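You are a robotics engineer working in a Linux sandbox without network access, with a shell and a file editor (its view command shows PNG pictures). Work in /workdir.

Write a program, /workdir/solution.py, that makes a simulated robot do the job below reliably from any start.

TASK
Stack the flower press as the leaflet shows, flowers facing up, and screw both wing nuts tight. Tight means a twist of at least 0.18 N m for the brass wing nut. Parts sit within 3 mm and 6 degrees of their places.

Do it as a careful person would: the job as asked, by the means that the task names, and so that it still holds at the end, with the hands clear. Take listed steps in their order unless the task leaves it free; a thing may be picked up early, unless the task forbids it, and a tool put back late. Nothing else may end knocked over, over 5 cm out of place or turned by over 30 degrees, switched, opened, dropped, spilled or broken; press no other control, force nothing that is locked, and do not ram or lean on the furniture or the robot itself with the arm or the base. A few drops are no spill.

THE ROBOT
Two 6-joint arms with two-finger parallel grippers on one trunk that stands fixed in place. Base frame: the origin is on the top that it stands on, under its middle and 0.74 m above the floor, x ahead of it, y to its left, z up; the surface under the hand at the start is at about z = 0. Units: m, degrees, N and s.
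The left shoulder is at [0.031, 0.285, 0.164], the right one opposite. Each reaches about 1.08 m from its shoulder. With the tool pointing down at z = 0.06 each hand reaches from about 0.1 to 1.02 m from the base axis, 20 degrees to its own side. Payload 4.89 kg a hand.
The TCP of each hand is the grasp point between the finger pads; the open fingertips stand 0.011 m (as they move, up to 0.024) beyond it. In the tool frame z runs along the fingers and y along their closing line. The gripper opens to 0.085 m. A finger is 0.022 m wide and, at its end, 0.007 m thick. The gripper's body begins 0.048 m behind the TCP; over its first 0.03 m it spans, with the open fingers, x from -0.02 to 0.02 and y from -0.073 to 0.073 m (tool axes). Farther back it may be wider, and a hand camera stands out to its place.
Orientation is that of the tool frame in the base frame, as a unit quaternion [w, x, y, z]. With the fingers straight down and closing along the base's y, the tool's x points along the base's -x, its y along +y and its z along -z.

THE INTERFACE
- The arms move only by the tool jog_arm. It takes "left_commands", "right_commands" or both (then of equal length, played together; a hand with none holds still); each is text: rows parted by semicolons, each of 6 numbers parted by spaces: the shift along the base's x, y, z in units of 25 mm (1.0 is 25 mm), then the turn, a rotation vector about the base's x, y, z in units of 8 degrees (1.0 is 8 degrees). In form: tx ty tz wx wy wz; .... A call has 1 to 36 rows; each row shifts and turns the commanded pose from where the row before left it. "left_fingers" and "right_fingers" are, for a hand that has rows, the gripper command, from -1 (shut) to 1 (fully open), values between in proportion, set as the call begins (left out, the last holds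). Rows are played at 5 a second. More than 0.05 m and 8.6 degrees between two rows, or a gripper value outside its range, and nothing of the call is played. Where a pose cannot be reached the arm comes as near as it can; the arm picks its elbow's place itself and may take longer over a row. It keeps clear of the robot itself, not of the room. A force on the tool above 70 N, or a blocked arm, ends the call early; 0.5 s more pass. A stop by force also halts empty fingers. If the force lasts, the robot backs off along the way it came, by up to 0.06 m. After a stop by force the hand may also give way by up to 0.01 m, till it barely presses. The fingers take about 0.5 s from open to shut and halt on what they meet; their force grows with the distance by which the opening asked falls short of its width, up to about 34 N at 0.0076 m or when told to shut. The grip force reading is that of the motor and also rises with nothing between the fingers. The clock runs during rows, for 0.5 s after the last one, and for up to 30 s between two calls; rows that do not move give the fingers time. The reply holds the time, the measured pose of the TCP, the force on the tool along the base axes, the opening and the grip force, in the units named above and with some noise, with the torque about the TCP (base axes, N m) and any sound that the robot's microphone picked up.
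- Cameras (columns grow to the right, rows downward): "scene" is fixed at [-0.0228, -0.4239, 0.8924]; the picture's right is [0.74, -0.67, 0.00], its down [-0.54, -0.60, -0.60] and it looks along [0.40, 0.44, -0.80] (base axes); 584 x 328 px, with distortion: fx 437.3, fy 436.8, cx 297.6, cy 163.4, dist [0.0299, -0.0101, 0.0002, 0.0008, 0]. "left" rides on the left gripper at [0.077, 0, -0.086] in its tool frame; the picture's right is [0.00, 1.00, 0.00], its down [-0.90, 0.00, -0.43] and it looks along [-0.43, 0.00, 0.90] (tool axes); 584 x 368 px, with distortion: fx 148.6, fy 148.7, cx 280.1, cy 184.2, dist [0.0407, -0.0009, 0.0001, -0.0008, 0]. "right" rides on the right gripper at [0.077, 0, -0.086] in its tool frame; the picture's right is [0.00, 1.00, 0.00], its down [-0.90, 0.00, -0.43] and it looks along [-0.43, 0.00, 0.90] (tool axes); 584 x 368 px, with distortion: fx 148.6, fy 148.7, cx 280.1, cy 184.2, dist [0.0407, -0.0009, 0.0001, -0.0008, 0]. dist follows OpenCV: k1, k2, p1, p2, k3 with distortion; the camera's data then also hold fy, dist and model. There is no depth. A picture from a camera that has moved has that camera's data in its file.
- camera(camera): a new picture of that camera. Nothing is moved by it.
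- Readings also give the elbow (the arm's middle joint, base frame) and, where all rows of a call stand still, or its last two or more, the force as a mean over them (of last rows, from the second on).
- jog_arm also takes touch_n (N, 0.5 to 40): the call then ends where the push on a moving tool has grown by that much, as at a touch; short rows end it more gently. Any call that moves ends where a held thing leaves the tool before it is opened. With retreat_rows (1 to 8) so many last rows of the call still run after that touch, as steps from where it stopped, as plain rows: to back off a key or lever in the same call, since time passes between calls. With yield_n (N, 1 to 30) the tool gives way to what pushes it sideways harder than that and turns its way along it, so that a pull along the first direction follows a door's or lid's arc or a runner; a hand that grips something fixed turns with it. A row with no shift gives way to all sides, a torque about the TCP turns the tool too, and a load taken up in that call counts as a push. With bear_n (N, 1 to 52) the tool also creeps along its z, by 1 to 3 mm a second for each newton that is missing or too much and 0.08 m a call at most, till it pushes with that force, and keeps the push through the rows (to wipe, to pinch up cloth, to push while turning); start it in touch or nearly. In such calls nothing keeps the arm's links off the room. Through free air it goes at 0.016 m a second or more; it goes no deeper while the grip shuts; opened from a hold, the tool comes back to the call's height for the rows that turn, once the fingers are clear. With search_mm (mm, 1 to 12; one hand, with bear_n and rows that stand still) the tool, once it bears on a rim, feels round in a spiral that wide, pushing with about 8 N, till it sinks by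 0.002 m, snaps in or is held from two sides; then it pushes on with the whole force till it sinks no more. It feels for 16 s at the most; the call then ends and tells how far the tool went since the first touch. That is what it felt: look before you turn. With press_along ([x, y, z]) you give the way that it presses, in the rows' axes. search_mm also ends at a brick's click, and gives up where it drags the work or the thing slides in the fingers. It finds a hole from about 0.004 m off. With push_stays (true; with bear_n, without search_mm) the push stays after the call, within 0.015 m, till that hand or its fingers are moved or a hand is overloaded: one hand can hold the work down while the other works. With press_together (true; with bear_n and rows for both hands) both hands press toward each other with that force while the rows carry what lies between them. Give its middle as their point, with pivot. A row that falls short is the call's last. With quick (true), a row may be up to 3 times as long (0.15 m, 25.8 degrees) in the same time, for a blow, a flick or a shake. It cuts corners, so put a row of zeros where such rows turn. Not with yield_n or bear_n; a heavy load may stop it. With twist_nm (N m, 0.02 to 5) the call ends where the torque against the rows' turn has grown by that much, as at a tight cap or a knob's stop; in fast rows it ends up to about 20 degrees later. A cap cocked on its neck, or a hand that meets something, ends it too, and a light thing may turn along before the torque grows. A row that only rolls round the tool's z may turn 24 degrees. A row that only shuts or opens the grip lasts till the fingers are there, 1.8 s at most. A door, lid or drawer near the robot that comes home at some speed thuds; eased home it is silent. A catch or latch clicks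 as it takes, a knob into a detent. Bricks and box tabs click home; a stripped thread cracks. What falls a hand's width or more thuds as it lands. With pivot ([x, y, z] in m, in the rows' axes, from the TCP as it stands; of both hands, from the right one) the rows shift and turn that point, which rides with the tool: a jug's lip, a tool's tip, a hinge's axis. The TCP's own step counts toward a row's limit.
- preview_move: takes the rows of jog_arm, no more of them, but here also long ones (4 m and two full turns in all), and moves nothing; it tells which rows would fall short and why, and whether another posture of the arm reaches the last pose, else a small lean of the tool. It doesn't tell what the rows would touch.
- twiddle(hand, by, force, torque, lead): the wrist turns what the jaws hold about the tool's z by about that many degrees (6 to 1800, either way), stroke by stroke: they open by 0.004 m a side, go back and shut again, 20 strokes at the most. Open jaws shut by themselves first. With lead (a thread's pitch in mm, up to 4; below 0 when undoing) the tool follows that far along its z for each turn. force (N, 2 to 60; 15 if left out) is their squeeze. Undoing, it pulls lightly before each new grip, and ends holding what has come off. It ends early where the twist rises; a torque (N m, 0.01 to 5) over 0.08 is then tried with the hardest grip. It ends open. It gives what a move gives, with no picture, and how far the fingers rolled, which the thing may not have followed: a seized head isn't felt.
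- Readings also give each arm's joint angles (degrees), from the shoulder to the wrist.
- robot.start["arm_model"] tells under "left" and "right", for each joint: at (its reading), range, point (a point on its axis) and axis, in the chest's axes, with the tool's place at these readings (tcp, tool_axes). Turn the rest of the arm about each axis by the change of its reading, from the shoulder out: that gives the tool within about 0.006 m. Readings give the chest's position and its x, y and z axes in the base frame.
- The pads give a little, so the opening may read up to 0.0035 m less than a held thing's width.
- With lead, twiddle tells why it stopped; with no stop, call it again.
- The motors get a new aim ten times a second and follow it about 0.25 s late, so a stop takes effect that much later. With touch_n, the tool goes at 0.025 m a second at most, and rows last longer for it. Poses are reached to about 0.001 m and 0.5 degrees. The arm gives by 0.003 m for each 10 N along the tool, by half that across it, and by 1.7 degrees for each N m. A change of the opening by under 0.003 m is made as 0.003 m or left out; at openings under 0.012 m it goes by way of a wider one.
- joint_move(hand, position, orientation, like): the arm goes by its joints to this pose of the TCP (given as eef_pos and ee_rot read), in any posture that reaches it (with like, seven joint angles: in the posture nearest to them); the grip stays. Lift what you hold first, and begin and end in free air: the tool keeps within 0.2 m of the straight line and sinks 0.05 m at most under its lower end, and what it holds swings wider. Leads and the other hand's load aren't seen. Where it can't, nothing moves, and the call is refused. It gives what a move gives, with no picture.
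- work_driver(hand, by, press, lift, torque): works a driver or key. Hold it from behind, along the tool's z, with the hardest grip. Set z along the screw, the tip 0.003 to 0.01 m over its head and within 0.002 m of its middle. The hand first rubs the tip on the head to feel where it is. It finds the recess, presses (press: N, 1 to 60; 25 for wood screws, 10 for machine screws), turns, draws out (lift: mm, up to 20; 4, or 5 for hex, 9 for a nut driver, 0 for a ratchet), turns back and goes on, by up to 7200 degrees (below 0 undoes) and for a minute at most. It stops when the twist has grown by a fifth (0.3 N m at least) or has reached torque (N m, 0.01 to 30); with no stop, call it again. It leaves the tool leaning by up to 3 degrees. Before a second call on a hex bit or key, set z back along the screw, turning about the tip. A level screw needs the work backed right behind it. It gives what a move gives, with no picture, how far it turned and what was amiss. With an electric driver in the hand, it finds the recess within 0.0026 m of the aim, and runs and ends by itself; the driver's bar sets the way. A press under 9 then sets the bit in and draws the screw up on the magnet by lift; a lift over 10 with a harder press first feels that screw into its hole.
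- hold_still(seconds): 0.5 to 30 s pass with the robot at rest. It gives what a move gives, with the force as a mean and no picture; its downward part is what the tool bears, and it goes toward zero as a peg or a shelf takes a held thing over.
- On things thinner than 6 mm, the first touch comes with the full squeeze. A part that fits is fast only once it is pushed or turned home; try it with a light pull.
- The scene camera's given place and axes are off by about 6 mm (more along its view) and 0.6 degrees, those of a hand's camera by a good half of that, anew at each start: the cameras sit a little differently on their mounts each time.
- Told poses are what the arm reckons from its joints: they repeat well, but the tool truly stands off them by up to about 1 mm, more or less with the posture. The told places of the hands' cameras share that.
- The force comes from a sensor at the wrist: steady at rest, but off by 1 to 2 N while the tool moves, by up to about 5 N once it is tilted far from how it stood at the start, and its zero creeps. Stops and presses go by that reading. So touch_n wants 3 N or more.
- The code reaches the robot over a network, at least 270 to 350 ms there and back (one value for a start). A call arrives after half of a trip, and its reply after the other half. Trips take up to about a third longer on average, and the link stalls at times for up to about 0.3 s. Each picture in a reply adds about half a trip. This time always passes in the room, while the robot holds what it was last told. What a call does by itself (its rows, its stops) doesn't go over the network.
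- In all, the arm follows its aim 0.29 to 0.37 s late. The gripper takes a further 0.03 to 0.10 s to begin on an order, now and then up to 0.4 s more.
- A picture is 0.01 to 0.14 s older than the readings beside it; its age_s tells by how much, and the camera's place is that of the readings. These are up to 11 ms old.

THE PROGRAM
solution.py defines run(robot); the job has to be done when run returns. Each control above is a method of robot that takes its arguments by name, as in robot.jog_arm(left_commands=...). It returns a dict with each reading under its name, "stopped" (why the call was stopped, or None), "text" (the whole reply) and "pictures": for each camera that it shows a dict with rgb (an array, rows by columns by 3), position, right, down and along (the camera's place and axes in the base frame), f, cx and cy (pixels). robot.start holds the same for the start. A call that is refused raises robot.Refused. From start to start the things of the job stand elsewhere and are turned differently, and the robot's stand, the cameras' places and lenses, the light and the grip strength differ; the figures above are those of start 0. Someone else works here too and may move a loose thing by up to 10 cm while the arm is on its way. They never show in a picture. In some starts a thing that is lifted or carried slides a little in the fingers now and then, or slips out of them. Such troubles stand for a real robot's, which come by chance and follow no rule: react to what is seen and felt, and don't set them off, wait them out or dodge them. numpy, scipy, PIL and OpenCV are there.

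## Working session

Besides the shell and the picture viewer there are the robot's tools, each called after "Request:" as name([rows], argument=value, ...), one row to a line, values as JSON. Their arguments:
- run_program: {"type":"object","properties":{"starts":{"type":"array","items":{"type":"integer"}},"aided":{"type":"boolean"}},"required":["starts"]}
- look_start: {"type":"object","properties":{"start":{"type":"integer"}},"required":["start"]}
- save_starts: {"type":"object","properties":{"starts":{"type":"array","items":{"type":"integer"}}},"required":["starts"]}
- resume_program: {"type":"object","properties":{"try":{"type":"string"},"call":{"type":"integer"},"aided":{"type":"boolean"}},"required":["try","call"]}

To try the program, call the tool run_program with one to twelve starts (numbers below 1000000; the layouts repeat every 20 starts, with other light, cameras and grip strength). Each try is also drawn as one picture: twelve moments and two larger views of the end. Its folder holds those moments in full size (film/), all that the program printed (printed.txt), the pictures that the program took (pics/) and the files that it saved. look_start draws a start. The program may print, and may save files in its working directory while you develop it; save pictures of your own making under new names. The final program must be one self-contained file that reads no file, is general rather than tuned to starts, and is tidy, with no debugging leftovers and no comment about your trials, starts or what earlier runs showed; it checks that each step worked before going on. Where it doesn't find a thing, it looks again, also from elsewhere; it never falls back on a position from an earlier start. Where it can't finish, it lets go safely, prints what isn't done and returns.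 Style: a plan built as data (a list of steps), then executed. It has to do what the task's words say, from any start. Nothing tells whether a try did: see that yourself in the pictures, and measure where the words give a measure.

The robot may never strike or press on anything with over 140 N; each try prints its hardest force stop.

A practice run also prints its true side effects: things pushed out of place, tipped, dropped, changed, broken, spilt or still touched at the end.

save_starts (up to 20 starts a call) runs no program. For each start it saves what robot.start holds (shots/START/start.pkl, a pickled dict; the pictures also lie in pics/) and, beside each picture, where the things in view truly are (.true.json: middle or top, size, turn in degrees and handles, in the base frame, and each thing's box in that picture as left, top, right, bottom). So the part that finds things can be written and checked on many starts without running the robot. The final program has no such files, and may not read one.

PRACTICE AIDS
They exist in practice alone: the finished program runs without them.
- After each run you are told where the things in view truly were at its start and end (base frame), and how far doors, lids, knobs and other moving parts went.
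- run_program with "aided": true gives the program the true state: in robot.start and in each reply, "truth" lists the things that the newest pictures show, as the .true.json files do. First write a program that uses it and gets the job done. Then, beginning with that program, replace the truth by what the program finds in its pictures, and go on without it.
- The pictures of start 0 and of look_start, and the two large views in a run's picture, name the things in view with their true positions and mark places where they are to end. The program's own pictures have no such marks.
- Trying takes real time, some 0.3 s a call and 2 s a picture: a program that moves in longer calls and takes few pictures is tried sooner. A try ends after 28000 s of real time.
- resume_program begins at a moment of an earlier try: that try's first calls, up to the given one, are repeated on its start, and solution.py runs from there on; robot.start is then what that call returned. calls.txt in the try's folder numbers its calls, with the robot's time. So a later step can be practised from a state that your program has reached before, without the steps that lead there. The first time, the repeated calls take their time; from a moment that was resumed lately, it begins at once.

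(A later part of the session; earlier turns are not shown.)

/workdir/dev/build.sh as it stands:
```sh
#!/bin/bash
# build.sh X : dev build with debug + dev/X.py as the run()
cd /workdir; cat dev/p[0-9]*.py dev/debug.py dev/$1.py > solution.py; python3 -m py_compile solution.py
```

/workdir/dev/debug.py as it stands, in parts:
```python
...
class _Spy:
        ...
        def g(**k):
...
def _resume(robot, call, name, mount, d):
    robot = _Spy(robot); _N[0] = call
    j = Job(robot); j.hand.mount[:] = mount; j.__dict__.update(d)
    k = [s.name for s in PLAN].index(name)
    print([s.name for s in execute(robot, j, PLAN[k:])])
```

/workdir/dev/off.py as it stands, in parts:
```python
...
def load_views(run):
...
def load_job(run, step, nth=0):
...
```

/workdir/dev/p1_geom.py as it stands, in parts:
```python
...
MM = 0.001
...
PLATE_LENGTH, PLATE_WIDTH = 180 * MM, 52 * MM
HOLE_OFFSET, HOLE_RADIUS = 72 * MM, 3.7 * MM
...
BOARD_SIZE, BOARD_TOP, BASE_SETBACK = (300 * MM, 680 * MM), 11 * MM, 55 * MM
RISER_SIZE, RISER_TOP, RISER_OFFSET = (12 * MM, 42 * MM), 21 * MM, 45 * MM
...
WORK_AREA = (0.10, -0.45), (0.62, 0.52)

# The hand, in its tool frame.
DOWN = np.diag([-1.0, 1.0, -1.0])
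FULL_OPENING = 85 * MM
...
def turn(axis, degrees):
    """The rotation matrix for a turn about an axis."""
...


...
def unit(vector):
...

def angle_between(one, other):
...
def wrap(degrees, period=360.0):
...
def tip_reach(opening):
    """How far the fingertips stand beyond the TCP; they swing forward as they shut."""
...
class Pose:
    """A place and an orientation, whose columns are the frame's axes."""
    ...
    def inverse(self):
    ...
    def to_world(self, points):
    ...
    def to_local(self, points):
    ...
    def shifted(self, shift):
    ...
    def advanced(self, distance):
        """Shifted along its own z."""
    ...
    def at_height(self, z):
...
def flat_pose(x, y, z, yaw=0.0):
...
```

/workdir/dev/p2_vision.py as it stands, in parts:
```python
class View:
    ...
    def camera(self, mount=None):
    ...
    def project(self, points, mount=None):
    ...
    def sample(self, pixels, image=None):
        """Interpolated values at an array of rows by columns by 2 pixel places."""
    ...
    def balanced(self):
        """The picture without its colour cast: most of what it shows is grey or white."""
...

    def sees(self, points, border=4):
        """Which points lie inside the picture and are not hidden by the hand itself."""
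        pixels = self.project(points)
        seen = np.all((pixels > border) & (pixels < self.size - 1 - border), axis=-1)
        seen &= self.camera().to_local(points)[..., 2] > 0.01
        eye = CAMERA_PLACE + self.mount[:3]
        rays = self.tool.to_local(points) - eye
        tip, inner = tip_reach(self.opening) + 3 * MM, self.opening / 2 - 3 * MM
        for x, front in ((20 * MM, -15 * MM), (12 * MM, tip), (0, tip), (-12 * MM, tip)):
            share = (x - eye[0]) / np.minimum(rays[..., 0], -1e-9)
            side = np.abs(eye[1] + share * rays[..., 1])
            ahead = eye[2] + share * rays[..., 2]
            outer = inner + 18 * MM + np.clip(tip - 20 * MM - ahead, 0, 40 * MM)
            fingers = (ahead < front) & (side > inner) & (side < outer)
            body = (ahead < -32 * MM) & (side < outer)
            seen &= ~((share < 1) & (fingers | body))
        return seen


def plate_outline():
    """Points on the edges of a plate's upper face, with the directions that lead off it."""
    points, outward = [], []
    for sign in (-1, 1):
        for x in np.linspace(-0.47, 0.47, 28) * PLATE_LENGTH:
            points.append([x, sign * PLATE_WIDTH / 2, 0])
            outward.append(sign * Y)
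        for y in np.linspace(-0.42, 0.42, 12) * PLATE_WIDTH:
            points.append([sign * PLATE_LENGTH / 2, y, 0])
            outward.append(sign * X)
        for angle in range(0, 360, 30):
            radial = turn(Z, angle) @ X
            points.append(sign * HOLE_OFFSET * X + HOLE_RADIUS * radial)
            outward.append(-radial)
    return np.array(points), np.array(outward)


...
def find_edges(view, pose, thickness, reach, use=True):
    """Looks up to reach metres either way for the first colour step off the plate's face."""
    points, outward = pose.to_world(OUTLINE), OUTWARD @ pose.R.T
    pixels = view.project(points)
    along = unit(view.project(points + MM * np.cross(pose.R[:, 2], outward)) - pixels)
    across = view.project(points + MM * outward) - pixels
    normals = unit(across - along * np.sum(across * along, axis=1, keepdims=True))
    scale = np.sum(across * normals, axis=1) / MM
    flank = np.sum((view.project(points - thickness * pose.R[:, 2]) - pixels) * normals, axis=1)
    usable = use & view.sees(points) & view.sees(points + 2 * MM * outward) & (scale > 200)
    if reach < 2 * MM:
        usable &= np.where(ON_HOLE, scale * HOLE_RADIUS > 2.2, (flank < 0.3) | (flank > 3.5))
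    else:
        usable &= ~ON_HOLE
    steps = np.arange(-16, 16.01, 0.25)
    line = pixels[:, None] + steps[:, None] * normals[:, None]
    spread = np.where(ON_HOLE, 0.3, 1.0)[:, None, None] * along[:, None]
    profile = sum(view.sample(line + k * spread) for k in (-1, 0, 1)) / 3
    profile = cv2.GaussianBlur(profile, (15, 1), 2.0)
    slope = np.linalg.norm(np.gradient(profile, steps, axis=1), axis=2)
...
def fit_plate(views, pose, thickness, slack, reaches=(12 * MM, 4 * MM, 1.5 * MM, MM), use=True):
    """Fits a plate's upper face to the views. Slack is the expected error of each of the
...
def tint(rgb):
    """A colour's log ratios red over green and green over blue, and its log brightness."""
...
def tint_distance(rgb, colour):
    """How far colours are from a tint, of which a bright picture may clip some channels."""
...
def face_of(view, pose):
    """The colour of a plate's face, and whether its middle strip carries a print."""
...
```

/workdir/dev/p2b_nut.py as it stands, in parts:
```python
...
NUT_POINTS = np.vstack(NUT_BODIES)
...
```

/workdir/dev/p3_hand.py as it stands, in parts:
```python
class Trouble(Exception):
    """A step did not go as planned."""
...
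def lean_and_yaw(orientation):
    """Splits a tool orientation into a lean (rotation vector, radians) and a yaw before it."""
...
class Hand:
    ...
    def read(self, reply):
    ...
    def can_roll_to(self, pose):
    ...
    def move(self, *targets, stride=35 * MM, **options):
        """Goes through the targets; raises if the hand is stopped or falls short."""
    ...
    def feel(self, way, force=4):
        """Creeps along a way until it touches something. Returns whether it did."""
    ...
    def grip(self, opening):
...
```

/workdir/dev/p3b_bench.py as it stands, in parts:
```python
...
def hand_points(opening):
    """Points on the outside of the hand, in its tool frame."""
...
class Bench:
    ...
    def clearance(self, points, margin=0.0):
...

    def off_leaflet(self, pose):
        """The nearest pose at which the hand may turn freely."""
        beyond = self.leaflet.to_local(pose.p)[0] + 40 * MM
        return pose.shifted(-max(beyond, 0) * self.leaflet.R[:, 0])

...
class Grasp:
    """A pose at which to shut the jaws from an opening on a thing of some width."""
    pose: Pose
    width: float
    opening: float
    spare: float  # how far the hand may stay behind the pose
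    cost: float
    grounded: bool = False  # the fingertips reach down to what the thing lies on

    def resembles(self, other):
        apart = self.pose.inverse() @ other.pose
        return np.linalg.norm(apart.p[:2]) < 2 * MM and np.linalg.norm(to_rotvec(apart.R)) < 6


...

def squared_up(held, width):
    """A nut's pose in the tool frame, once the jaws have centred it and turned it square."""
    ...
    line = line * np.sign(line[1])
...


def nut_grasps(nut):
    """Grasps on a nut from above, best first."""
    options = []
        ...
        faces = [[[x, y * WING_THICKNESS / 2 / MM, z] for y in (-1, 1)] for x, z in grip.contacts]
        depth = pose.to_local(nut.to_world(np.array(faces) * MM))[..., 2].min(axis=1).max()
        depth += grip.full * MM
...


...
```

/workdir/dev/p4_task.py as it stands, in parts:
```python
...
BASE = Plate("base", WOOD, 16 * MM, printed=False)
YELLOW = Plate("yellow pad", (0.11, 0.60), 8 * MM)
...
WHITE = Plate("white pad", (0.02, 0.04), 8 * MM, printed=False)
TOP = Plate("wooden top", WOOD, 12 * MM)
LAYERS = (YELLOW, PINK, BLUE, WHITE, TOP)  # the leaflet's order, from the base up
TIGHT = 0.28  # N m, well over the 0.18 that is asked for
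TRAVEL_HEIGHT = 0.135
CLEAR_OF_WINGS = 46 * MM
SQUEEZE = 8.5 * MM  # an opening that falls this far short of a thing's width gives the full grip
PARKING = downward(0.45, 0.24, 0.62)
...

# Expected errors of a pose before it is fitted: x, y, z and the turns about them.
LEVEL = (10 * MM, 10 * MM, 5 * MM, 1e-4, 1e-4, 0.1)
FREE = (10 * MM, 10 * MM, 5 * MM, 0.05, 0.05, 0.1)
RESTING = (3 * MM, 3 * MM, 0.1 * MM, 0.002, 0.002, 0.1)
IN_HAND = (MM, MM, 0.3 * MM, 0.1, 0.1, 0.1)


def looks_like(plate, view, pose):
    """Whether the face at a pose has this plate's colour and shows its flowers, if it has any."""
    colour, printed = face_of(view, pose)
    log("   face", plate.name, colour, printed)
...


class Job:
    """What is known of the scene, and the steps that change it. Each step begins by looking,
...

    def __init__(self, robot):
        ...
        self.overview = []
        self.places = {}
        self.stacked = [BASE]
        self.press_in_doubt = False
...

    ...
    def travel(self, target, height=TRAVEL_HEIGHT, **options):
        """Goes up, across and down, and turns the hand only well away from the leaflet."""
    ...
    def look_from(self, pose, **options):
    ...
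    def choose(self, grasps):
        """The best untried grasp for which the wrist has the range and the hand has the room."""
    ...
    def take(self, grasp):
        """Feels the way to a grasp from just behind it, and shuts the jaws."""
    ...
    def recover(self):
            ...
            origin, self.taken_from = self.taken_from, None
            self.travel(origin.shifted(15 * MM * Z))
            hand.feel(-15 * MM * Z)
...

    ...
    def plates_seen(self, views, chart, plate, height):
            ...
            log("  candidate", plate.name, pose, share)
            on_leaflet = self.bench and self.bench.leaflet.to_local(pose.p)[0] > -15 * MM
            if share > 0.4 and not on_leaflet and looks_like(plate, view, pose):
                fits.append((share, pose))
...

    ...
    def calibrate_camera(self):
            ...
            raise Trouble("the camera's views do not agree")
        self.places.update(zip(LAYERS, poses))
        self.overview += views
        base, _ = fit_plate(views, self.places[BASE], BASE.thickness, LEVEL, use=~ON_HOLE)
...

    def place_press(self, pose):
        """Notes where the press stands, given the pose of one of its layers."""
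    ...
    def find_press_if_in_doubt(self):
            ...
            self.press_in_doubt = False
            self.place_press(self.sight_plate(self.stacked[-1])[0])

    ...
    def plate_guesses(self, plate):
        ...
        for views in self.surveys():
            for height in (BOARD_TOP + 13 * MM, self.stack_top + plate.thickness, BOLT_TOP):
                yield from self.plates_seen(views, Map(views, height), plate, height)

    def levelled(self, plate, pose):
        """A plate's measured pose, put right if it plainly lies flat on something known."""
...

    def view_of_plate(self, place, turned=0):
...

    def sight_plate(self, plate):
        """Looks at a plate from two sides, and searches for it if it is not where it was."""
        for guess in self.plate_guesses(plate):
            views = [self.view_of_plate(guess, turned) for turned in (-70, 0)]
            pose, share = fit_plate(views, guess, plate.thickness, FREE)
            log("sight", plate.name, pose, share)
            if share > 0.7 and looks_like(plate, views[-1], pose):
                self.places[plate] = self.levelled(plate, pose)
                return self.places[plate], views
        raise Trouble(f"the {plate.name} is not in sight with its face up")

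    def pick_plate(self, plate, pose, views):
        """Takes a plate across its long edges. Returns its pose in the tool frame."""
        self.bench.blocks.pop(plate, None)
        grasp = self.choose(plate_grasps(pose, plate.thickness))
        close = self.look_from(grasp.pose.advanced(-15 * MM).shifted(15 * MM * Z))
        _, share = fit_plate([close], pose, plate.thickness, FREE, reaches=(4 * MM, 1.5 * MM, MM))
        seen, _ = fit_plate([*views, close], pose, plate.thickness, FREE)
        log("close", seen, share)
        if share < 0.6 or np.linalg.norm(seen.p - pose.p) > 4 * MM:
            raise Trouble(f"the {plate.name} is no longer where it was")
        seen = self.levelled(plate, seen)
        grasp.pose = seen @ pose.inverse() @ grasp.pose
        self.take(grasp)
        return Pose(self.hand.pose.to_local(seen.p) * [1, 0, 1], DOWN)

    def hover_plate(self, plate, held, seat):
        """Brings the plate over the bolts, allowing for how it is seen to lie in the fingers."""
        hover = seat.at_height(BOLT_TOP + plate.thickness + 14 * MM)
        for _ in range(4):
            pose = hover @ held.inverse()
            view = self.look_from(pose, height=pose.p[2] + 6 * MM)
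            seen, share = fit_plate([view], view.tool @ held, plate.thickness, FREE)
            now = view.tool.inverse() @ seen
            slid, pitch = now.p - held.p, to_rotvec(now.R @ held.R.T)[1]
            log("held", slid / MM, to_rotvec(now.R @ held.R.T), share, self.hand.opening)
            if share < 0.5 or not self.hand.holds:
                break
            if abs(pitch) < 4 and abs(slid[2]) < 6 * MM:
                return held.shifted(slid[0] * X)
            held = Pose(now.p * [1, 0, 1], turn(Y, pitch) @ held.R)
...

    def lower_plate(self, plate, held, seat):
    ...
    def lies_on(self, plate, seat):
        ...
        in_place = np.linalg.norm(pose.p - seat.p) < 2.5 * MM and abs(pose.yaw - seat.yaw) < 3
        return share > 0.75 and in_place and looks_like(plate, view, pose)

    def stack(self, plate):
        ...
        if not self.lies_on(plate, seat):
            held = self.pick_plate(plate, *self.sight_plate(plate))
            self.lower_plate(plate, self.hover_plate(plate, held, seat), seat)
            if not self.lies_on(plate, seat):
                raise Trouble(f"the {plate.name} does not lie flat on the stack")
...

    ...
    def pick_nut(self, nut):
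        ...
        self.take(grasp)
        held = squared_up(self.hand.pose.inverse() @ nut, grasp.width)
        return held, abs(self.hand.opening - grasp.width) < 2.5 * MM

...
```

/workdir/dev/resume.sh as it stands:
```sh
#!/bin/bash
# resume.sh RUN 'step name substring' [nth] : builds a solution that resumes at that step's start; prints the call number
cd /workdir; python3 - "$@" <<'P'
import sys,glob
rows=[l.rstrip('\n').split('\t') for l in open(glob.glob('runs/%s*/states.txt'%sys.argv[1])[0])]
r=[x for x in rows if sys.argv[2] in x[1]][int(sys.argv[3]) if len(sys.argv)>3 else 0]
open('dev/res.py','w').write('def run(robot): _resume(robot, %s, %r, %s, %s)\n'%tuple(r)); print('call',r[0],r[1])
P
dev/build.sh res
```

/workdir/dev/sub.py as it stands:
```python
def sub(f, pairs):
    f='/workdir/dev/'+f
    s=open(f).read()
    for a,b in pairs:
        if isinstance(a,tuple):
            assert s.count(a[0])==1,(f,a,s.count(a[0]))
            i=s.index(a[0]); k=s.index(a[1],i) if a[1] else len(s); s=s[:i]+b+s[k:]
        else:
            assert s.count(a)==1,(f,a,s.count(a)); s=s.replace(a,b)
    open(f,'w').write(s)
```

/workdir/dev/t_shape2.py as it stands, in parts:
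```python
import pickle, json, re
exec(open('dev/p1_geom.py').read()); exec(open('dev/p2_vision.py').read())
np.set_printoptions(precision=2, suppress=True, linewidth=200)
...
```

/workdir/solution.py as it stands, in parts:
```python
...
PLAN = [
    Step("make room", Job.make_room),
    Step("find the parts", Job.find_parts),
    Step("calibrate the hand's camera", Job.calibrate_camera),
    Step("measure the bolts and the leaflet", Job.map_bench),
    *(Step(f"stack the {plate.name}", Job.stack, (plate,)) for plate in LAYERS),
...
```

```bash
cd /workdir; cat > dev/p2a_search.py <<'E'


def plate_probes():
    """Points on a plate's face, and four rows of points a little way off its four sides."""
    steps = np.linspace(-1, 1, 7)
    face = [[85 * x, y, 0] for x in steps for y in (-23, -12, 12, 23)]
    flanks = [[80 * x, side * 33, -4] for side in (-1, 1) for x in steps]
    ends = [[side * 98, 20 * y, -4] for side in (-1, 1) for y in steps]
    return np.array(face + flanks + ends) * MM


PROBES = plate_probes()


class PlateSearch:
    """Seeks a plate that may lie tilted in any way, as a patch of its tint in several views.
    A state is the middle of its upper face, then its yaw, pitch and roll in degrees."""

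    def __init__(self, views, colour, board):
        self.views, self.board = views, board
        self.neutral = np.linalg.norm(colour) < 0.1
        self.images = [np.float32(self.likeness(view, np.array(colour))) for view in views]
        self.random = np.random.default_rng(0)

    def likeness(self, view, colour):
        """How much each pixel looks like the plate; a neutral one outshines the board."""
        rgb = cv2.blur(view.balanced(), (3, 3))
        distance = tint_distance(rgb, colour)
        if not self.neutral:
            return np.exp(-0.5 * (distance / (0.05 + 0.12 * np.linalg.norm(colour))) ** 2)
        spots = self.board.to_world(np.mgrid[-0.14:0.14:15j, -0.32:0.32:30j, 0:1].T[0])
        brightness = np.float32(tint(rgb)[..., 2])
        grey = np.median(view.sample(view.project(spots), brightness)[view.sees(spots)])
        return np.clip((brightness - grey - 0.05) / 0.2, 0, 1) * (distance < 0.1)

    def against_board(self, view, points):
        eye, local = self.board.to_local(view.camera().p), self.board.to_local(points)
        ground = eye + (local - eye) * eye[2] / (eye[2] - local[..., 2:])
        return np.all(np.abs(ground[..., :2]) < np.array(BOARD_SIZE) / 2 - 5 * MM, axis=-1)

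    @staticmethod
    def axes(states):
        return Rotation.from_euler("ZYX", states[..., 3:], degrees=True).as_matrix()

    def score(self, states):
        """How much more the face looks like the plate than what is around it."""
        points = states[:, None, :3] + PROBES @ self.axes(states).transpose(0, 2, 1)
        total, weight = 0.1, 0.4
        for view, image in zip(self.views, self.images):
            seen = view.sees(points) & (self.against_board(view, points) if self.neutral else True)
            total += np.clip(view.sample(view.project(points), image), 0, 1) * seen
            weight += seen
        face, around = np.split(total / weight, 2, axis=1)
        around = around.reshape(len(states), 4, -1).mean(axis=-1)
        return face.mean(axis=1) - (around.max(axis=1) + around.mean(axis=1)) / 2

    def refined(self, state):
        """The best state near a state: trials are drawn from the best ones of the round before."""
        spread = np.diag(np.square([15 * MM, 15 * MM, 15 * MM, 8, 12, 15]))
        for _ in range(14):
            trials = self.random.multivariate_normal(state, spread, 400)
            best = trials[np.argsort(-self.score(trials))[:40]]
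            spread = 0.3 * spread + 0.7 * (best - state).T @ (best - state) / len(best)
            state = best.mean(axis=0)
        return state

    def pose(self, state):
        axes = self.axes(state)
        return Pose(state[:3], axes if axes[2, 2] > 0 else axes @ turn(X, 180))

    def anywhere(self, count=3):
        """Rough poses in the whole work area, best first."""
        low, high = WORK_AREA
        states = self.random.uniform([*low, 15 * MM, -90, -20, -70], [*high, 80 * MM, 90, 20, 70], (30000, 6))
        scores, found = self.score(states), []
        for _ in range(2 * count):
            best = states[np.argmax(scores)]
            found.append(self.refined(best))
            for state in (best, found[-1]):
                scores[np.linalg.norm(states[:, :2] - state[:2], axis=1) < 60 * MM] = -1
        poses = []
        for score, state in sorted(zip(self.score(np.array(found)), map(tuple, found)), reverse=True):
            log("   patch", self.pose(np.array(state)), score)
            if score > 0.3 and all(np.linalg.norm(pose.p - state[:3]) > 40 * MM for pose in poses):
                poses.append(self.pose(np.array(state)))
        return poses[:count]

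    def near(self, guess):
        """The poses that suit the views best near a guess, one for each way of leaning."""
        states = [self.refined(np.array([*guess.p, guess.yaw, 0, roll])) for roll in (-65, -30, 0, 30, 65)]
        log("   near", [(self.pose(state), self.score(state[None])[0]) for state in states])
        return [self.pose(state) for state in states]
E
cat > /tmp/a.py <<'E'
exec(open('/workdir/dev/off.py').read())
def f(x): return '%s yaw %.0f tilt %.0f n %s'%(x.p*1e3,x.yaw,x.tilt,x.R[:,2]) if isinstance(x,Pose) else ('\n        '+' '.join(f(y) for y in x) if isinstance(x,(list,tuple)) else '%.2f'%x if isinstance(x,float) else str(x))
def log(*a): print(*[f(x) for x in a])
for run,c0,pl in (('016_start61',165,WHITE),('016_start66',72,YELLOW)):
    V=[v for v in load_views(run) if v.call>c0 and 'surveys' in v.by]
    j=load_job(run,'stack the '+pl.name,1); j.bench.blocks.pop(pl,None)
    print([ (t['centre'],t['yaw'],t['tilt']) for t in V[1].truth if pl.name.split()[0] in t['name']])
    for k in range(3):
        t=time.time(); vs=V[3*k:3*k+3]
        S=PlateSearch(vs,pl.tint,j.bench.board); P=S.anywhere(); print(time.time()-t)
        for p in S.near(P[0]): log('      fit',*fit_plate(vs,p,pl.thickness,FREE))
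E
python3 /tmp/a.py
```

```text
[([0.22, 0.142, 0.034], -90.0, 51)]
   patch [221.56 140.29  37.76] yaw -92 tilt 74 n [ 0.96 -0.06  0.27] 0.60
   patch [ 287.02 -261.86   -7.7 ] yaw -18 tilt 47 n [-0.01 -0.74  0.68] 0.34
   patch [230.88 194.28  33.78] yaw 57 tilt 22 n [ 0.19 -0.31  0.93] 0.21
   patch [170.34 150.53  -0.51] yaw 41 tilt 16 n [-0.27  0.03  0.96] 0.17
   patch [178.16 236.32  19.8 ] yaw -52 tilt 31 n [-0.33 -0.4   0.86] 0.16
   patch [189.83  53.41  32.18] yaw 55 tilt 81 n [ 0.8  -0.58  0.15] 0.14
4.065952777862549
   near 
        
        [222.44 139.28  41.12] yaw -92 tilt 75 n [ 0.96 -0.04  0.26] 0.64 
        [240.45 138.37  52.91] yaw -90 tilt 7 n [ 0.12 -0.02  0.99] 0.40 
        [221.21 139.07  45.42] yaw -91 tilt 42 n [-0.67 -0.01  0.74] 0.75 
        [221.17 141.83  44.43] yaw -90 tilt 42 n [-0.67  0.01  0.75] 0.77 
        [221.12 139.83  44.85] yaw -91 tilt 42 n [-0.67  0.    0.74] 0.76
      fit [225.18 140.76  48.94] yaw -91 tilt 76 n [ 0.97 -0.02  0.24] 0.66
      fit [235.03 139.72  54.04] yaw -91 tilt 13 n [-0.22 -0.03  0.98] 0.57
      fit [220.88 141.06  41.27] yaw -90 tilt 44 n [-0.69  0.    0.73] 0.74
      fit [220.87 141.06  41.24] yaw -90 tilt 44 n [-0.69  0.    0.73] 0.74
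      fit [220.87 141.06  41.24] yaw -90 tilt 43 n [-0.69  0.    0.73] 0.74
   patch [218.8  145.54  26.38] yaw 88 tilt 56 n [ 0.82 -0.15  0.56] 0.48
   patch [213.38 121.68  25.59] yaw 42 tilt 86 n [-0.83  0.56  0.08] 0.29
   patch [447.32 222.83  40.13] yaw 81 tilt 59 n [0.86 0.   0.51] 0.24
   patch [144.61 110.28  28.69] yaw 0 tilt 8 n [0.12 0.07 0.99] 0.17
   patch [282.26 207.56  66.72] yaw 6 tilt 25 n [-0.42 -0.01  0.91] 0.15
   patch [174.96 204.47  16.41] yaw -13 tilt 39 n [0.46 0.43 0.78] 0.15
3.2883827686309814
   near 
        
        [216.95 139.23  41.42] yaw 90 tilt 46 n [-0.72 -0.    0.7 ] 0.79 
        [217.01 139.59  41.35] yaw 90 tilt 46 n [-0.72  0.    0.7 ] 0.79 
        [216.97 139.72  41.63] yaw 90 tilt 46 n [-0.72  0.    0.7 ] 0.79 
        [221.57 139.45  42.28] yaw 91 tilt 51 n [ 0.77 -0.11  0.63] 0.48 
        [221.33 140.16  41.09] yaw 91 tilt 51 n [ 0.76 -0.14  0.64] 0.48
      fit [216.29 141.07  36.34] yaw 90 tilt 50 n [-0.77  0.01  0.64] 0.93
      fit [216.3  141.09  36.32] yaw 90 tilt 50 n [-0.77  0.01  0.64] 0.93
      fit [216.29 141.08  36.33] yaw 90 tilt 50 n [-0.77  0.01  0.64] 0.93
      fit [223.22 137.11  52.19] yaw 89 tilt 52 n [ 0.79 -0.09  0.61] 0.56
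      fit [223.3  137.04  51.97] yaw 89 tilt 52 n [ 0.79 -0.09  0.61] 0.54
   patch [218.53 138.89  43.59] yaw 89 tilt 42 n [-0.67 -0.01  0.74] 0.50
   patch [192.83 197.55 -14.69] yaw -13 tilt 57 n [-0.68  0.48  0.55] 0.25
   patch [214.46 128.38  67.66] yaw 79 tilt 43 n [ 0.52 -0.44  0.73] 0.21
   patch [ 473.15 -130.94   63.16] yaw 99 tilt 30 n [ 0.04 -0.5   0.86] 0.14
   patch [  95.29 -201.32   29.89] yaw 26 tilt 70 n [-0.26  0.9   0.34] 0.10
   patch [172.49  66.53  74.33] yaw 11 tilt 52 n [ 0.62 -0.48  0.62] 0.09
3.6378562450408936
   near 
        
        [237.85 143.11  61.39] yaw 84 tilt 67 n [-0.92  0.02  0.39] 0.50 
        [218.57 139.05  43.5 ] yaw 89 tilt 42 n [-0.67 -0.01  0.74] 0.50 
        [203.79 143.34  42.7 ] yaw 88 tilt 25 n [ 0.42 -0.03  0.91] 0.33 
        [207.82 143.35  51.1 ] yaw 91 tilt 30 n [0.5  0.06 0.86] 0.33 
        [220.53 144.17  26.03] yaw 85 tilt 83 n [ 0.99 -0.11  0.12] 0.30
      fit [237.85 143.11  61.39] yaw 84 tilt 67 n [-0.92  0.02  0.39] 0.00
      fit [216.92 139.34  38.67] yaw 94 tilt 48 n [-0.74  0.    0.67] 0.57
      fit [206.92 175.17  41.97] yaw 92 tilt 69 n [-0.94 -0.04  0.35] 0.10
      fit [220.42 141.59  69.37] yaw 90 tilt 49 n [0.75 0.01 0.66] 0.82
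      fit [214.54 145.09  25.97] yaw 84 tilt 82 n [ 0.98 -0.14  0.14] 0.38
[([0.264, 0.093, 0.059], -90.0, 18)]
   patch [263.85  93.75  62.54] yaw -91 tilt 16 n [-0.    0.28  0.96] 0.66
   patch [288.84  63.88  63.28] yaw -22 tilt 39 n [-0.52 -0.35  0.78] 0.25
   patch [672.17  86.35 -21.86] yaw 90 tilt 44 n [ 0.69 -0.    0.72] 0.19
   patch [286.8  164.    36.84] yaw 20 tilt 37 n [-0.45  0.4   0.8 ] 0.19
   patch [241.7  160.55 -11.09] yaw -28 tilt 47 n [-0.62  0.39  0.68] 0.17
   patch [217.05  58.36  53.15] yaw -18 tilt 30 n [-0.5   0.04  0.86] 0.17
2.5461857318878174
   near 
        
        [263.75  94.04  62.84] yaw -91 tilt 16 n [-0.03  0.28  0.96] 0.65 
        [263.83  93.74  62.63] yaw -91 tilt 16 n [0.   0.28 0.96] 0.66 
        [263.82  93.94  62.6 ] yaw -91 tilt 16 n [0.   0.28 0.96] 0.66 
        [263.84  93.9   62.57] yaw -91 tilt 16 n [0.   0.28 0.96] 0.66 
        [265.74  94.34  64.78] yaw -92 tilt 38 n [0.6  0.17 0.78] 0.54
      fit [263.79  94.78  62.9 ] yaw -90 tilt 17 n [0.01 0.3  0.95] 0.92
      fit [263.79  94.77  62.9 ] yaw -90 tilt 17 n [0.01 0.3  0.95] 0.93
      fit [263.79  94.77  62.89] yaw -90 tilt 17 n [0.01 0.3  0.95] 0.93
      fit [263.79  94.77  62.89] yaw -90 tilt 17 n [0.01 0.3  0.95] 0.93
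      fit [263.79  94.77  62.9 ] yaw -90 tilt 17 n [0.01 0.3  0.95] 0.92
   patch [261.8   93.88  61.6 ] yaw 89 tilt 26 n [-0.36  0.25  0.9 ] 0.52
   patch [265.65  64.11  71.36] yaw -84 tilt 26 n [ 0.43 -0.07  0.9 ] 0.36
   patch [263.29  28.15  74.  ] yaw -53 tilt 61 n [ 0.28 -0.83  0.49] 0.22
   patch [221.64 441.5  109.52] yaw 63 tilt 38 n [-0.39  0.48  0.79] 0.18
   patch [234.72  31.16  80.23] yaw 37 tilt 25 n [0.15 0.4  0.9 ] 0.16
   patch [307.57 162.16  36.41] yaw -7 tilt 35 n [0.03 0.57 0.82] 0.15
2.3051817417144775
   near 
        
        [261.14  93.26  60.65] yaw 89 tilt 34 n [-0.51  0.22  0.83] 0.54 
        [264.83  94.01  59.71] yaw 90 tilt 25 n [0.31 0.28 0.91] 0.56 
        [264.64  94.08  59.84] yaw 90 tilt 25 n [0.3  0.28 0.91] 0.56 
        [264.67  94.09  59.9 ] yaw 90 tilt 25 n [0.31 0.28 0.91] 0.56 
        [264.72  94.05  59.78] yaw 90 tilt 25 n [0.31 0.28 0.91] 0.56
      fit [263.39  94.72  62.2 ] yaw 90 tilt 18 n [-0.    0.3   0.95] 0.98
      fit [263.39  94.72  62.2 ] yaw 90 tilt 18 n [-0.    0.3   0.95] 0.98
      fit [263.39  94.72  62.2 ] yaw 90 tilt 18 n [-0.    0.3   0.95] 0.98
      fit [263.39  94.72  62.2 ] yaw 90 tilt 18 n [-0.    0.3   0.95] 0.98
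      fit [263.39  94.72  62.2 ] yaw 90 tilt 18 n [-0.    0.3   0.95] 0.98
   patch [269.18  94.03  60.63] yaw 89 tilt 38 n [0.6  0.16 0.78] 0.58
   patch [313.04 155.39  37.83] yaw -2 tilt 27 n [-0.19 -0.41  0.89] 0.20
   patch [232.09 160.24  27.01] yaw -41 tilt 18 n [0.01 0.32 0.95] 0.19
   patch [225.99  39.99  58.58] yaw 32 tilt 2 n [-0.04 -0.01  1.  ] 0.19
   patch [616.95 233.55  39.99] yaw 31 tilt 53 n [-0.02  0.8   0.6 ] 0.16
   patch [294.98  30.12  87.49] yaw -22 tilt 18 n [-0.28  0.12  0.95] 0.03
2.3565502166748047
   near 
        
        [268.2   93.53  58.93] yaw 88 tilt 38 n [0.6  0.17 0.79] 0.59 
        [268.08  94.33  60.68] yaw 90 tilt 17 n [0.01 0.3  0.95] 0.61 
        [268.06  94.31  60.44] yaw 90 tilt 17 n [0.01 0.3  0.95] 0.61 
        [268.04  94.35  60.58] yaw 90 tilt 17 n [0.01 0.3  0.95] 0.61 
        [267.97  94.29  60.4 ] yaw 90 tilt 17 n [0.01 0.3  0.95] 0.61
      fit [263.78  96.46  62.69] yaw 90 tilt 18 n [0.01 0.31 0.95] 0.98
      fit [263.77  96.47  62.7 ] yaw 90 tilt 18 n [0.01 0.31 0.95] 0.98
      fit [263.76  96.48  62.71] yaw 90 tilt 18 n [0.01 0.31 0.95] 0.98
      fit [263.77  96.48  62.71] yaw 90 tilt 18 n [0.01 0.31 0.95] 0.98
      fit [263.77  96.48  62.71] yaw 90 tilt 18 n [0.01 0.31 0.95] 0.98
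```

```bash
cd /workdir; cat > /tmp/e2.py <<'E'
exec(open('/workdir/dev/sub.py').read())
sub('p2_vision.py',[
("""    def sees(self, points, border=4):""",'''    def facing(self, pose):
        """The cosine of the angle at which the camera looks onto a face."""
        return unit(self.camera().p - pose.p) @ pose.R[:, 2]

    def sees(self, points, border=4):'''),
("""    usable = use & view.sees(points) & view.sees(points + 2 * MM * outward) & (scale > 200)
""","""    usable = use & view.sees(points) & view.sees(points + 2 * MM * outward) & (scale > 200)
    usable &= view.facing(pose) > 0.25
"""),
("""def plate_outline():""",'''def other_face(pose, thickness):
    return pose @ Pose(-thickness * Z, turn(X, 180))


def plate_outline():'''),
])
sub('p2a_search.py',[
(("    def score(self, states):","        total, weight"),'''    def score(self, states):
        return self.contrast(states[:, None, :3] + PROBES @ self.axes(states).transpose(0, 2, 1))

    def contrast(self, points):
        """For sets of probes, how much more the face looks like the plate than its surroundings."""
'''),
("around.reshape(len(states), 4, -1)","around.reshape(len(points), 4, -1)"),
(("    def anywhere(self",None),'''    def anywhere(self):
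        """Rough poses in the whole work area, best first."""
        low, high = WORK_AREA
        states = self.random.uniform([*low, 15 * MM, -90, -20, -70], [*high, 80 * MM, 90, 20, 70], (30000, 6))
        scores, found = self.score(states), []
        for _ in range(6):
            best = states[np.argmax(scores)]
            found.append(self.refined(best))
            for state in (best, found[-1]):
                scores[np.linalg.norm(states[:, :2] - state[:2], axis=1) < 60 * MM] = -1
        scores = self.score(np.array(found))
        log("   patches", [(self.pose(state), score) for state, score in zip(found, scores) if score > 0.25])
        return [self.pose(found[k]) for k in np.argsort(-scores)[:3] if scores[k] > 0.3]

    def near(self, guess, thickness):
        """The pose that suits the views best near a guess, and the share of its outline that
        they confirm."""
        fits = []
        for roll in (-65, -30, 0, 30, 65):
            pose = self.pose(self.refined(np.array([*guess.p, guess.yaw, 0, roll])))
            pose, share = fit_plate(self.views, pose, thickness, FREE)
            contrast = self.contrast(pose.to_world(PROBES)[None])[0]
            fits.append((contrast + share / 2, pose, share * (contrast > 0.35)))
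            log("   near", pose, pose.R[:, 2], contrast, share)
        return max(fits, key=lambda fit: fit[0])[1:]
'''),
])
sub('p4_task.py',[
(("\n# Expected errors of a pose","\n\ndef looks_like"),""),
(("def looks_like(","class Job:"),'''def shows(plate, view, pose):
    """Which side of this plate the face at a pose is: "front", "back" or None."""
    colour, printed = face_of(view, pose)
    log("   face", plate.name, colour, printed)
    if colour is None or min(LAYERS, key=lambda other: tint_distance(colour, other.tint)).tint != plate.tint:
        return None
    return "front" if printed == plate.printed else "back" if plate.printed else None


@dataclass
class Sighting:
    """The pose of a plate's upper face, which side of it that is, and the views that show it."""
    pose: Pose
    side: str
    views: list


'''),
("        self.places = {}\n","        self.places, self.homes = {}, {}\n"),
("            self.travel(origin.shifted(15 * MM * Z))","            self.travel(origin.shifted(15 * MM * Z), height=CARRYING_HEIGHT)"),
("TRAVEL_HEIGHT = 0.135\n","TRAVEL_HEIGHT, CARRYING_HEIGHT = 0.135, 0.17\n"),
("if share > 0.4 and not on_leaflet and looks_like(plate, view, pose):",'if share > 0.4 and not on_leaflet and shows(plate, view, pose) == "front":'),
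("on_leaflet = self.bench and self.bench.leaflet.to_local(pose.p)[0] > -15 * MM","on_leaflet = self.bench and self.bench.on_leaflet(pose)"),
("        self.places.update(zip(LAYERS, poses))\n","        self.homes = dict(zip(LAYERS, poses))\n        self.places.update(self.homes)\n"),
("self.place_press(self.sight_plate(self.stacked[-1])[0])","self.place_press(self.sight_plate(self.stacked[-1]).pose)"),
(("            for height in (BOARD_TOP + 13 * MM","    def levelled"),'''            yield from PlateSearch(views, plate.tint, self.bench.board).anywhere()

'''),
(("    def sight_plate(","    def hover_plate"),'''    def sight_plate(self, plate):
        """Looks at a plate from several sides, and searches for it if it is not where it was."""
        for guess in itertools.filterfalse(self.bench.on_leaflet, self.plate_guesses(plate)):
            views = [self.view_of_plate(guess, turned) for turned in (-70, 0)]
            pose, share = fit_plate(views, guess, plate.thickness, FREE)
            log("sight", plate.name, pose, share)
            if share < 0.85 or pose.tilt > 3:
                views.append(self.view_of_plate(guess, 80))
                pose, share = PlateSearch(views, plate.tint, self.bench.board).near(guess, plate.thickness)
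                log("sight+", plate.name, pose, pose.R[:, 2], share, plate_truth(self.hand.robot, plate))
            side = shows(plate, max(views, key=lambda view: view.facing(pose)), pose)
            if share > 0.6 and side and not self.bench.on_leaflet(pose):
                self.places[plate] = self.levelled(plate, pose)
                return Sighting(self.places[plate], side, views)
        raise Trouble(f"the {plate.name} is not in sight")

    def pick_plate(self, plate, sighting, grasp):
        """Takes a plate squarely across its long edges. Returns its pose in the tool frame."""
        pose = sighting.pose
        close = self.look_from(grasp.pose.advanced(-15 * MM).shifted(15 * MM * Z))
        _, share = fit_plate([close], pose, plate.thickness, FREE, reaches=(4 * MM, 1.5 * MM, MM))
        seen, _ = fit_plate([*sighting.views, close], pose, plate.thickness, FREE)
        log("close", seen, share)
        if share < 0.6 or np.linalg.norm(seen.p - pose.p) > 4 * MM:
            raise Trouble(f"the {plate.name} is no longer where it was")
        seen = self.levelled(plate, seen)
        self.take(replace(grasp, pose=seen @ pose.inverse() @ grasp.pose))
        held = Pose(self.hand.pose.to_local(seen.p) * [1, 0, 1], DOWN)
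        self.unthread(held)
        return held

    def unthread(self, held):
        """If a hole of the held plate is on a bolt, levels the plate so that it cannot jam there."""
        pose, holes = self.hand.pose @ held, np.outer((-1, 1), HOLE_OFFSET * X)
        for hole, bolt in itertools.product(holes, self.bolts):
            place = pose.to_world(hole)
            if np.linalg.norm((place - bolt)[:2]) < 6 * MM:
                level = flat_pose(*place[:2], pose.to_world(holes)[:, 2].max() + 3 * MM, pose.yaw)
                self.hand.move(level @ Pose(-hole) @ held.inverse(), stride=8 * MM)
                log("unthreaded", self.hand.force)
                return

    def put_back(self, plate, sighting, grasp):
        """Takes a plate that lies awkwardly as best it can, and lays it on its risers again."""
        hand, thickness = self.hand, plate.thickness
        held = grasp.pose.inverse() @ sighting.pose
        if grasp.width == thickness:
            held = squared_up(held, Z, held.inverse().to_world(15 * MM * Z) * Y - thickness / 2 * Z)
            held = held if sighting.side == "front" else other_face(held, thickness)
        opening = grasp.opening + 6 * MM
        tools = (pose @ held.inverse() for pose in touchdowns(self.homes[plate], thickness))
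        tool = next((tool for tool in tools if hand.can_roll_to(tool) and tool.tilt > 134
                     and self.bench.clearance(tool.to_world(hand_points(opening)), 2 * MM).min() > 0), None)
        if tool is None:
            self.failed.append(grasp)
            raise Trouble(f"there is no room to lay the {plate.name} down")
        log("put back", grasp.width, grasp.opening, held, lean_and_yaw(grasp.pose.R), grasp.pose.p, grasp.grounded, "to", lean_and_yaw(tool.R), tool @ held)
        self.travel(grasp.pose.advanced(-45 * MM), opening=grasp.opening)
        hand.move(grasp.pose.advanced(-15 * MM), touch_n=5)
        self.take(grasp)
        self.unthread(held)
        self.travel(tool.shifted(15 * MM * Z), height=CARRYING_HEIGHT)
        hand.feel(-22 * MM * Z, force=3)
        log("laid", hand.stopped, (hand.pose.p - tool.p) / MM, hand.opening, hand.force)
        self.taken_from, self.places[plate] = None, self.homes[plate]
        hand.grip(opening)
        hand.move(hand.pose.advanced(-40 * MM), stride=10 * MM)

    def turn_over(self, plate, held):
        """The idle hand takes the held plate by its end, rolls it over and hands it back."""
        hand, other = self.hand, self.idle
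        face = flat_pose(*self.places[BASE].p[:2], 0.18, 90) @ Pose(np.zeros(3), turn(Y, -45))
        giving = face @ held.inverse()
        reach = PLATE_LENGTH / 2 - 28 * MM + tip_reach(PLATE_WIDTH)
        taking = face @ Pose(np.array([reach, 0, -plate.thickness / 2]), turn(Y, -90))
        rolled = taking @ Pose(np.zeros(3), turn(Z, 180))
        wide, tight = PLATE_WIDTH + 20 * MM, PLATE_WIDTH - SQUEEZE
        self.travel(giving, height=0.2)
        try:
            other.move(taking.advanced(-0.15), taking.advanced(-45 * MM), opening=wide)
            other.move(taking, touch_n=6)
            other.grip(tight)
            log("handover", other.opening, other.force, hand.force, other.wrist)
            if not other.holds:
                raise Trouble(f"the other hand did not get the {plate.name}")
            hand.grip(wide)
            hand.move(giving.advanced(-60 * MM))
            other.move(rolled)
            hand.move(giving.advanced(-20 * MM))
            hand.move(giving, touch_n=6)
            hand.grip(tight)
            log("handback", hand.opening, other.force, hand.force, other.wrist)
        finally:
            other.grip(wide)
            other.move(other.pose.advanced(-0.15), PARKING)

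    def fetch_plate(self, plate):
        """Gets a plate into the hand, square and front up. Returns its pose in the tool frame."""
        self.bench.blocks.pop(plate, None)
        for _ in range(3):
            sighting = self.sight_plate(plate)
            grasp = self.choose(plate_grasps(sighting.pose, plate.thickness))
            if grasp.square:
                held = self.pick_plate(plate, sighting, grasp)
                if sighting.side == "back":
                    self.turn_over(plate, held)
                return held
            self.put_back(plate, sighting, grasp)
        raise Trouble(f"the {plate.name} cannot be taken squarely")

'''),
("        return share > 0.75 and in_place and looks_like(plate, view, pose)",'        return share > 0.75 and in_place and shows(plate, view, pose) == "front"'),
("""            held = self.pick_plate(plate, *self.sight_plate(plate))
            self.lower_plate(plate, self.hover_plate(plate, held, seat), seat)
""","""            self.lower_plate(plate, self.hover_plate(plate, self.fetch_plate(plate), seat), seat)
"""),
("        held = squared_up(self.hand.pose.inverse() @ nut, grasp.width)\n",
 "        line = X if grasp.width > 32 * MM else Z if grasp.width > 17 * MM else Y\n        held = squared_up(self.hand.pose.inverse() @ nut, line, 9.3 * MM * Z)\n"),
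])
sub('p1_geom.py',[
("\n# The hand, in its tool frame.","""
# Expected errors of a pose before it is fitted: x, y, z and the turns about them.
LEVEL = (10 * MM, 10 * MM, 5 * MM, 1e-4, 1e-4, 0.1)
FREE = (10 * MM, 10 * MM, 5 * MM, 0.05, 0.05, 0.1)
RESTING = (3 * MM, 3 * MM, 0.1 * MM, 0.002, 0.002, 0.1)
IN_HAND = (MM, MM, 0.3 * MM, 0.1, 0.1, 0.1)

# The hand, in its tool frame."""),
])
sub('p3b_bench.py',[
("    def off_leaflet(self, pose):",'''    def on_leaflet(self, pose):
        """Whether a plate seen at a pose would have to be one of the leaflet's drawings."""
        return self.leaflet.to_local(pose.p)[0] > -15 * MM

    def off_leaflet(self, pose):'''),
("    grounded: bool = False  # the fingertips reach down to what the thing lies on\n",
 "    square: bool = False  # a plate that is held so can be stacked\n    grounded: bool = False  # the fingertips reach down to what the thing lies on\n"),
(("def squared_up(","def nut_grasps"),'''def squared_up(held, line, middle):
    """A thing's pose in the tool frame, once the jaws have centred a point of it and turned a
    line of it to their closing line."""
    line = held.R @ line
    line = line * np.sign(line[1])
    axes = turn(np.cross(line, Y), angle_between(line, Y)) @ held.R
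    return Pose(held.to_world(middle) * [1, 0, 1], axes) @ Pose(-middle)


def pinch(pose, body, contacts, least, full, width, cost):
    """The grasp along a pose's axes that has a body's points in the middle between the pads.
    These reach past each contact by the full cover, and have to by the least."""
    depth = pose.to_local(contacts)[..., 2].min(axis=1).max() + full
    points = pose.to_local(body)
    span = points[points[:, 2] < depth + MM, 1]
    place = np.array([0, (span.max() + span.min()) / 2, depth - tip_reach(width)])
    return Grasp(pose @ Pose(place), width, round(np.ptp(span) + 10 * MM, 3), full - least, cost)


'''),
(("        depth = pose.to_local(nut.to_world(np.array(faces)",None),'''        yield pinch(pose, nut.to_world(NUT_POINTS), nut.to_world(np.array(faces) * MM),
                    grip.least * MM, grip.full * MM, grip.width * MM, cost)


def plate_grasps(pose, thickness):
    """Grasps on a plate, best first: across its width or, if it leans steeply, by its faces.
    The slant runs from 0, along the plate's normal, to 90, down its slope."""
    high = 1 if pose.R[2, 1] > 0 else -1
    ahead = 0 if abs(wrap(pose.yaw - 60)) < 90 else 180
    section = np.array([[[0, y, z] for z in (0, -thickness)]
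                        for y in np.linspace(high, -high, 14) * PLATE_WIDTH / 2])
    grasps = []
    for offset, flip, pitch, slant in itertools.product(
            (0, 20, -20, 40, -40, 60, -60, 76, -76), (0, 180), (0, 20, -20), (0, 10, 20, 30, 60, 75, 90)):
        axes = turn(X, -high * slant) @ turn(Z, ahead + flip) @ turn(Y, pitch) @ DOWN
        tool, cut = pose @ Pose(offset * MM * X, axes), pose.to_world(section + offset * MM * X)
        lean, askew = 180 - tool.tilt, min(slant, 90 - slant)
        square = abs(offset) <= 40 and pitch == slant == 0
        cost = 0.1 * (abs(offset) + abs(pitch) + lean) + 0.2 * askew + bool(flip) + 15 * (not square)
        if slant < 45:
            width = np.ptp(tool.to_local(cut)[..., 1])
            grasp = pinch(tool, cut.reshape(-1, 3), cut[[0, -1]], 3 * MM, thickness - 1.5 * MM, width, cost)
        else:
            grasp = pinch(tool, cut.reshape(-1, 3), cut[:1], 12 * MM, 22 * MM, thickness, cost)
            grasp.opening += 6 * MM
        if lean < 52:
            grasps.append(replace(grasp, square=square))
    return sorted(grasps, key=lambda grasp: grasp.cost)


def touchdowns(home, thickness):
    """Poses in which a plate has one long edge on the risers under a place, the flattest first."""
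    for roll, side, yaw in itertools.product(range(0, 80, 10), (-1, 1), (0, 180)):
        edge = np.array([0, side * PLATE_WIDTH / 2, -thickness])
        place = edge * Y * (0.7 if roll else 1)
        yield (home.at_height(RISER_TOP) @ Pose(np.zeros(3), turn(Z, yaw))
               @ Pose(place, turn(X, -side * roll)) @ Pose(-edge))
'''),
])
E
python3 /tmp/e2.py; cat >> dev/debug.py <<'E'
def plate_truth(robot, plate):
    key = 'top' if plate is TOP else plate.name.split()[0]
    return [(t['centre'], t['yaw'], t['tilt']) for t in (robot.truth or []) if key in t['name']]
E
cat > /tmp/a.py <<'E'
exec(open('/workdir/dev/off.py').read())
V=load_views('016_start61'); print([t['name'] for t in V[1].truth])
def desc(g,pose):
    h=g.pose.inverse()@pose; l,y=lean_and_yaw(g.pose.R)
    return 'w %.1f open %.0f lean %s yaw %.0f held %s n %s sq %s gr %s cost %.1f'%(g.width*1e3,g.opening*1e3,np.degrees(l[:2]).round(),y,(h.p*1e3).round(1),h.R[:,2].round(2),g.square,g.grounded,g.cost)
def mk(p,yaw,n):
    n=unit(n); x=unit(np.cross(np.cross(n,turn(Z,yaw)[:,0]),n)); return Pose(np.array(p)*MM,np.column_stack([x,np.cross(n,x),n]))
for run,pl,pose in (('016_start61',WHITE,mk([216.3,141,36.3],90,[-.77,0,.64])),('016_start66',YELLOW,mk([263.8,95,62.7],90,[0,.3,.95])),('016_start66',YELLOW,None)):
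    j=load_job(run,'stack the '+pl.name,1); j.bench.blocks.pop(pl,None); j.failed=[]
    pose=pose or j.places[pl]
    for k in range(4):
        t=time.time()
        try: g=j.choose(plate_grasps(pose,pl.thickness)); j.failed.append(g); print('   ',desc(g,pose),round(time.time()-t,1))
        except Trouble as e: print('   ',e,time.time()-t); break
E
python3 /tmp/a.py
```

```text
['yellow blotter pad', 'pink blotter pad', 'blue blotter pad', 'white cover pad', 'flower press top', 'brass wing nut', 'brass wing nut', 'grey project board', 'flower press base', 'flower press leaflet']
    w 8.0 open 24 lean [ 0. 40.] yaw 90 held [60.   4.  28.5] n [ 0.  1. -0.] sq False gr False cost 25.0 0.1
    w 8.0 open 24 lean [ 0. 40.] yaw -90 held [-60.   -4.   28.5] n [-0. -1. -0.] sq False gr False cost 26.0 0.1
    w 8.0 open 29 lean [ 0. 25.] yaw 90 held [60.   8.  27.6] n [ 0.    0.97 -0.26] sq False gr False cost 26.5 0.1
    w 8.0 open 24 lean [ 0. 40.] yaw 90 held [76.   4.  28.5] n [ 0.  1. -0.] sq False gr False cost 26.6 0.1
    w 52.0 open 62 lean [-18.  -0.] yaw 90 held [ 0.   0.  14.2] n [ 0. -0. -1.] sq True gr False cost 1.8 0.0
    w 52.0 open 62 lean [-18.  -0.] yaw -90 held [ 0.   0.  14.2] n [-0.  0. -1.] sq True gr False cost 2.8 0.0
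    w 52.0 open 62 lean [-18.  -0.] yaw 90 held [20.   0.  14.2] n [ 0. -0. -1.] sq True gr False cost 3.8 0.0
    w 52.0 open 62 lean [-18.  -0.] yaw 90 held [-20.    0.   14.2] n [ 0. -0. -1.] sq True gr False cost 3.8 0.0
    w 52.0 open 62 lean [ 0. -0.] yaw 90 held [ 0.   0.  14.2] n [ 0.  0. -1.] sq True gr False cost 0.0 0.0
    w 52.0 open 62 lean [ 0. -0.] yaw -90 held [ 0.   0.  14.2] n [ 0.  0. -1.] sq True gr False cost 1.0 0.0
    w 52.0 open 62 lean [ 0. -0.] yaw 90 held [20.  -0.  14.2] n [ 0.  0. -1.] sq True gr False cost 2.0 0.0
    w 52.0 open 62 lean [ 0. -0.] yaw 90 held [-20.    0.   14.2] n [ 0.  0. -1.] sq True gr False cost 2.0 0.0
```

```bash
cd /workdir; cat > /tmp/e3.py <<'E'
exec(open('/workdir/dev/sub.py').read())
sub('p4_task.py',[("flat_pose(*self.places[BASE].p[:2], 0.18, 90)","flat_pose(self.bench.board.p[0], -0.03, 0.18, 90)")])
sub('debug.py',[("    k = [s.name for s in PLAN].index(name)\n","    j.homes = j.homes or dict(j.places)\n    k = [s.name for s in PLAN].index(name)\n")])
E
python3 /tmp/e3.py; cat > dev/xflip.py <<'E'
_hover = Job.hover_plate; _flipped = []
def _hover2(self, plate, held, seat):
    if plate is TOP and not _flipped:
        _flipped.append(1)
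        self.turn_over(plate, held)
        raise Trouble("test: flipped on purpose")
    return _hover(self, plate, held, seat)
Job.hover_plate = _hover2
PLAN[:] = PLAN[:9]
E
dev/resume.sh 016_start61 'stack the white' 1; cat dev/xflip.py >> solution.py; python3 -m py_compile solution.py; sed -n 160,172p runs/016_start61/calls.txt | cut -c1-150
```

```text
call 169 stack the white pad
160 282.8 s jog_arm
161 284.1 s jog_arm
162 285.5 s jog_arm
163 286.9 s jog_arm
164 288.2 s jog_arm
165 291.3 s jog_arm
166 292.7 s jog_arm
167 294.1 s jog_arm
168 295.2 s jog_arm
169 296.6 s jog_arm
170 299.8 s jog_arm
171 301.1 s jog_arm
172 301.4 s camera
```

Request:
resume_program(try="016_start61", call=169, aided=true)

```text
start 61: the program ran to its end; ended at 1544 s after 590 calls; force stops 0; side effects: none; picture: runs/017_start61/film.png
truly, at the start (base frame, m): yellow blotter pad middle [0.22, -0.14, 0.025], turned -90.0 degrees; pink blotter pad middle [0.305, 0.32, 0.025], turned -90.0 degrees; blue blotter pad middle [0.305, -0.14, 0.025], turned -90.0 degrees; white cover pad middle [0.22, 0.32, 0.025], turned -90.0 degrees; flower press top middle [0.37, 0.09, 0.027], turned -90.0 degrees; brass wing nut middle [0.46, 0.146, 0.019], turned 72.0 degrees; brass wing nut middle [0.483, 0.031, 0.01], turned -129.0 degrees; flower press leaflet middle [0.601, 0.09, 0.133], turned -90.0 degrees; grey project board middle [0.32, 0.09, 0.011], turned -90.0 degrees; flower press base middle [0.265, 0.09, 0.045], turned -90.0 degrees
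truly, at the end (base frame, m): yellow blotter pad middle [0.265, 0.09, 0.031], turned -90.0 degrees; pink blotter pad middle [0.265, 0.091, 0.039], turned -90.0 degrees; blue blotter pad middle [0.265, 0.09, 0.047], turned -90.0 degrees; white cover pad middle [0.22, 0.142, 0.034], turned -90.0 degrees; flower press top middle [0.37, 0.09, 0.027], turned -90.0 degrees; brass wing nut middle [0.459, 0.143, 0.018], turned 72.0 degrees; brass wing nut middle [0.483, 0.031, 0.01], turned -129.0 degrees; flower press base middle [0.265, 0.09, 0.045], turned -90.0 degrees; grey project board middle [0.32, 0.09, 0.011], turned -90.0 degrees; flower press leaflet middle [0.601, 0.09, 0.133], turned -90.0 degrees
stack the white pad: the white pad is not in sight
stack the white pad: the white pad is not in sight
stack the white pad: the white pad is not in sight
stack the white pad: the white pad is not in sight
stack the white pad: the white pad is not in sight
stack the white pad: the white pad is not in sight
stack the white pad: the white pad is not in sight
stack the white pad: the white pad is not in sight
['stack the white pad', 'stack the wooden top']
```

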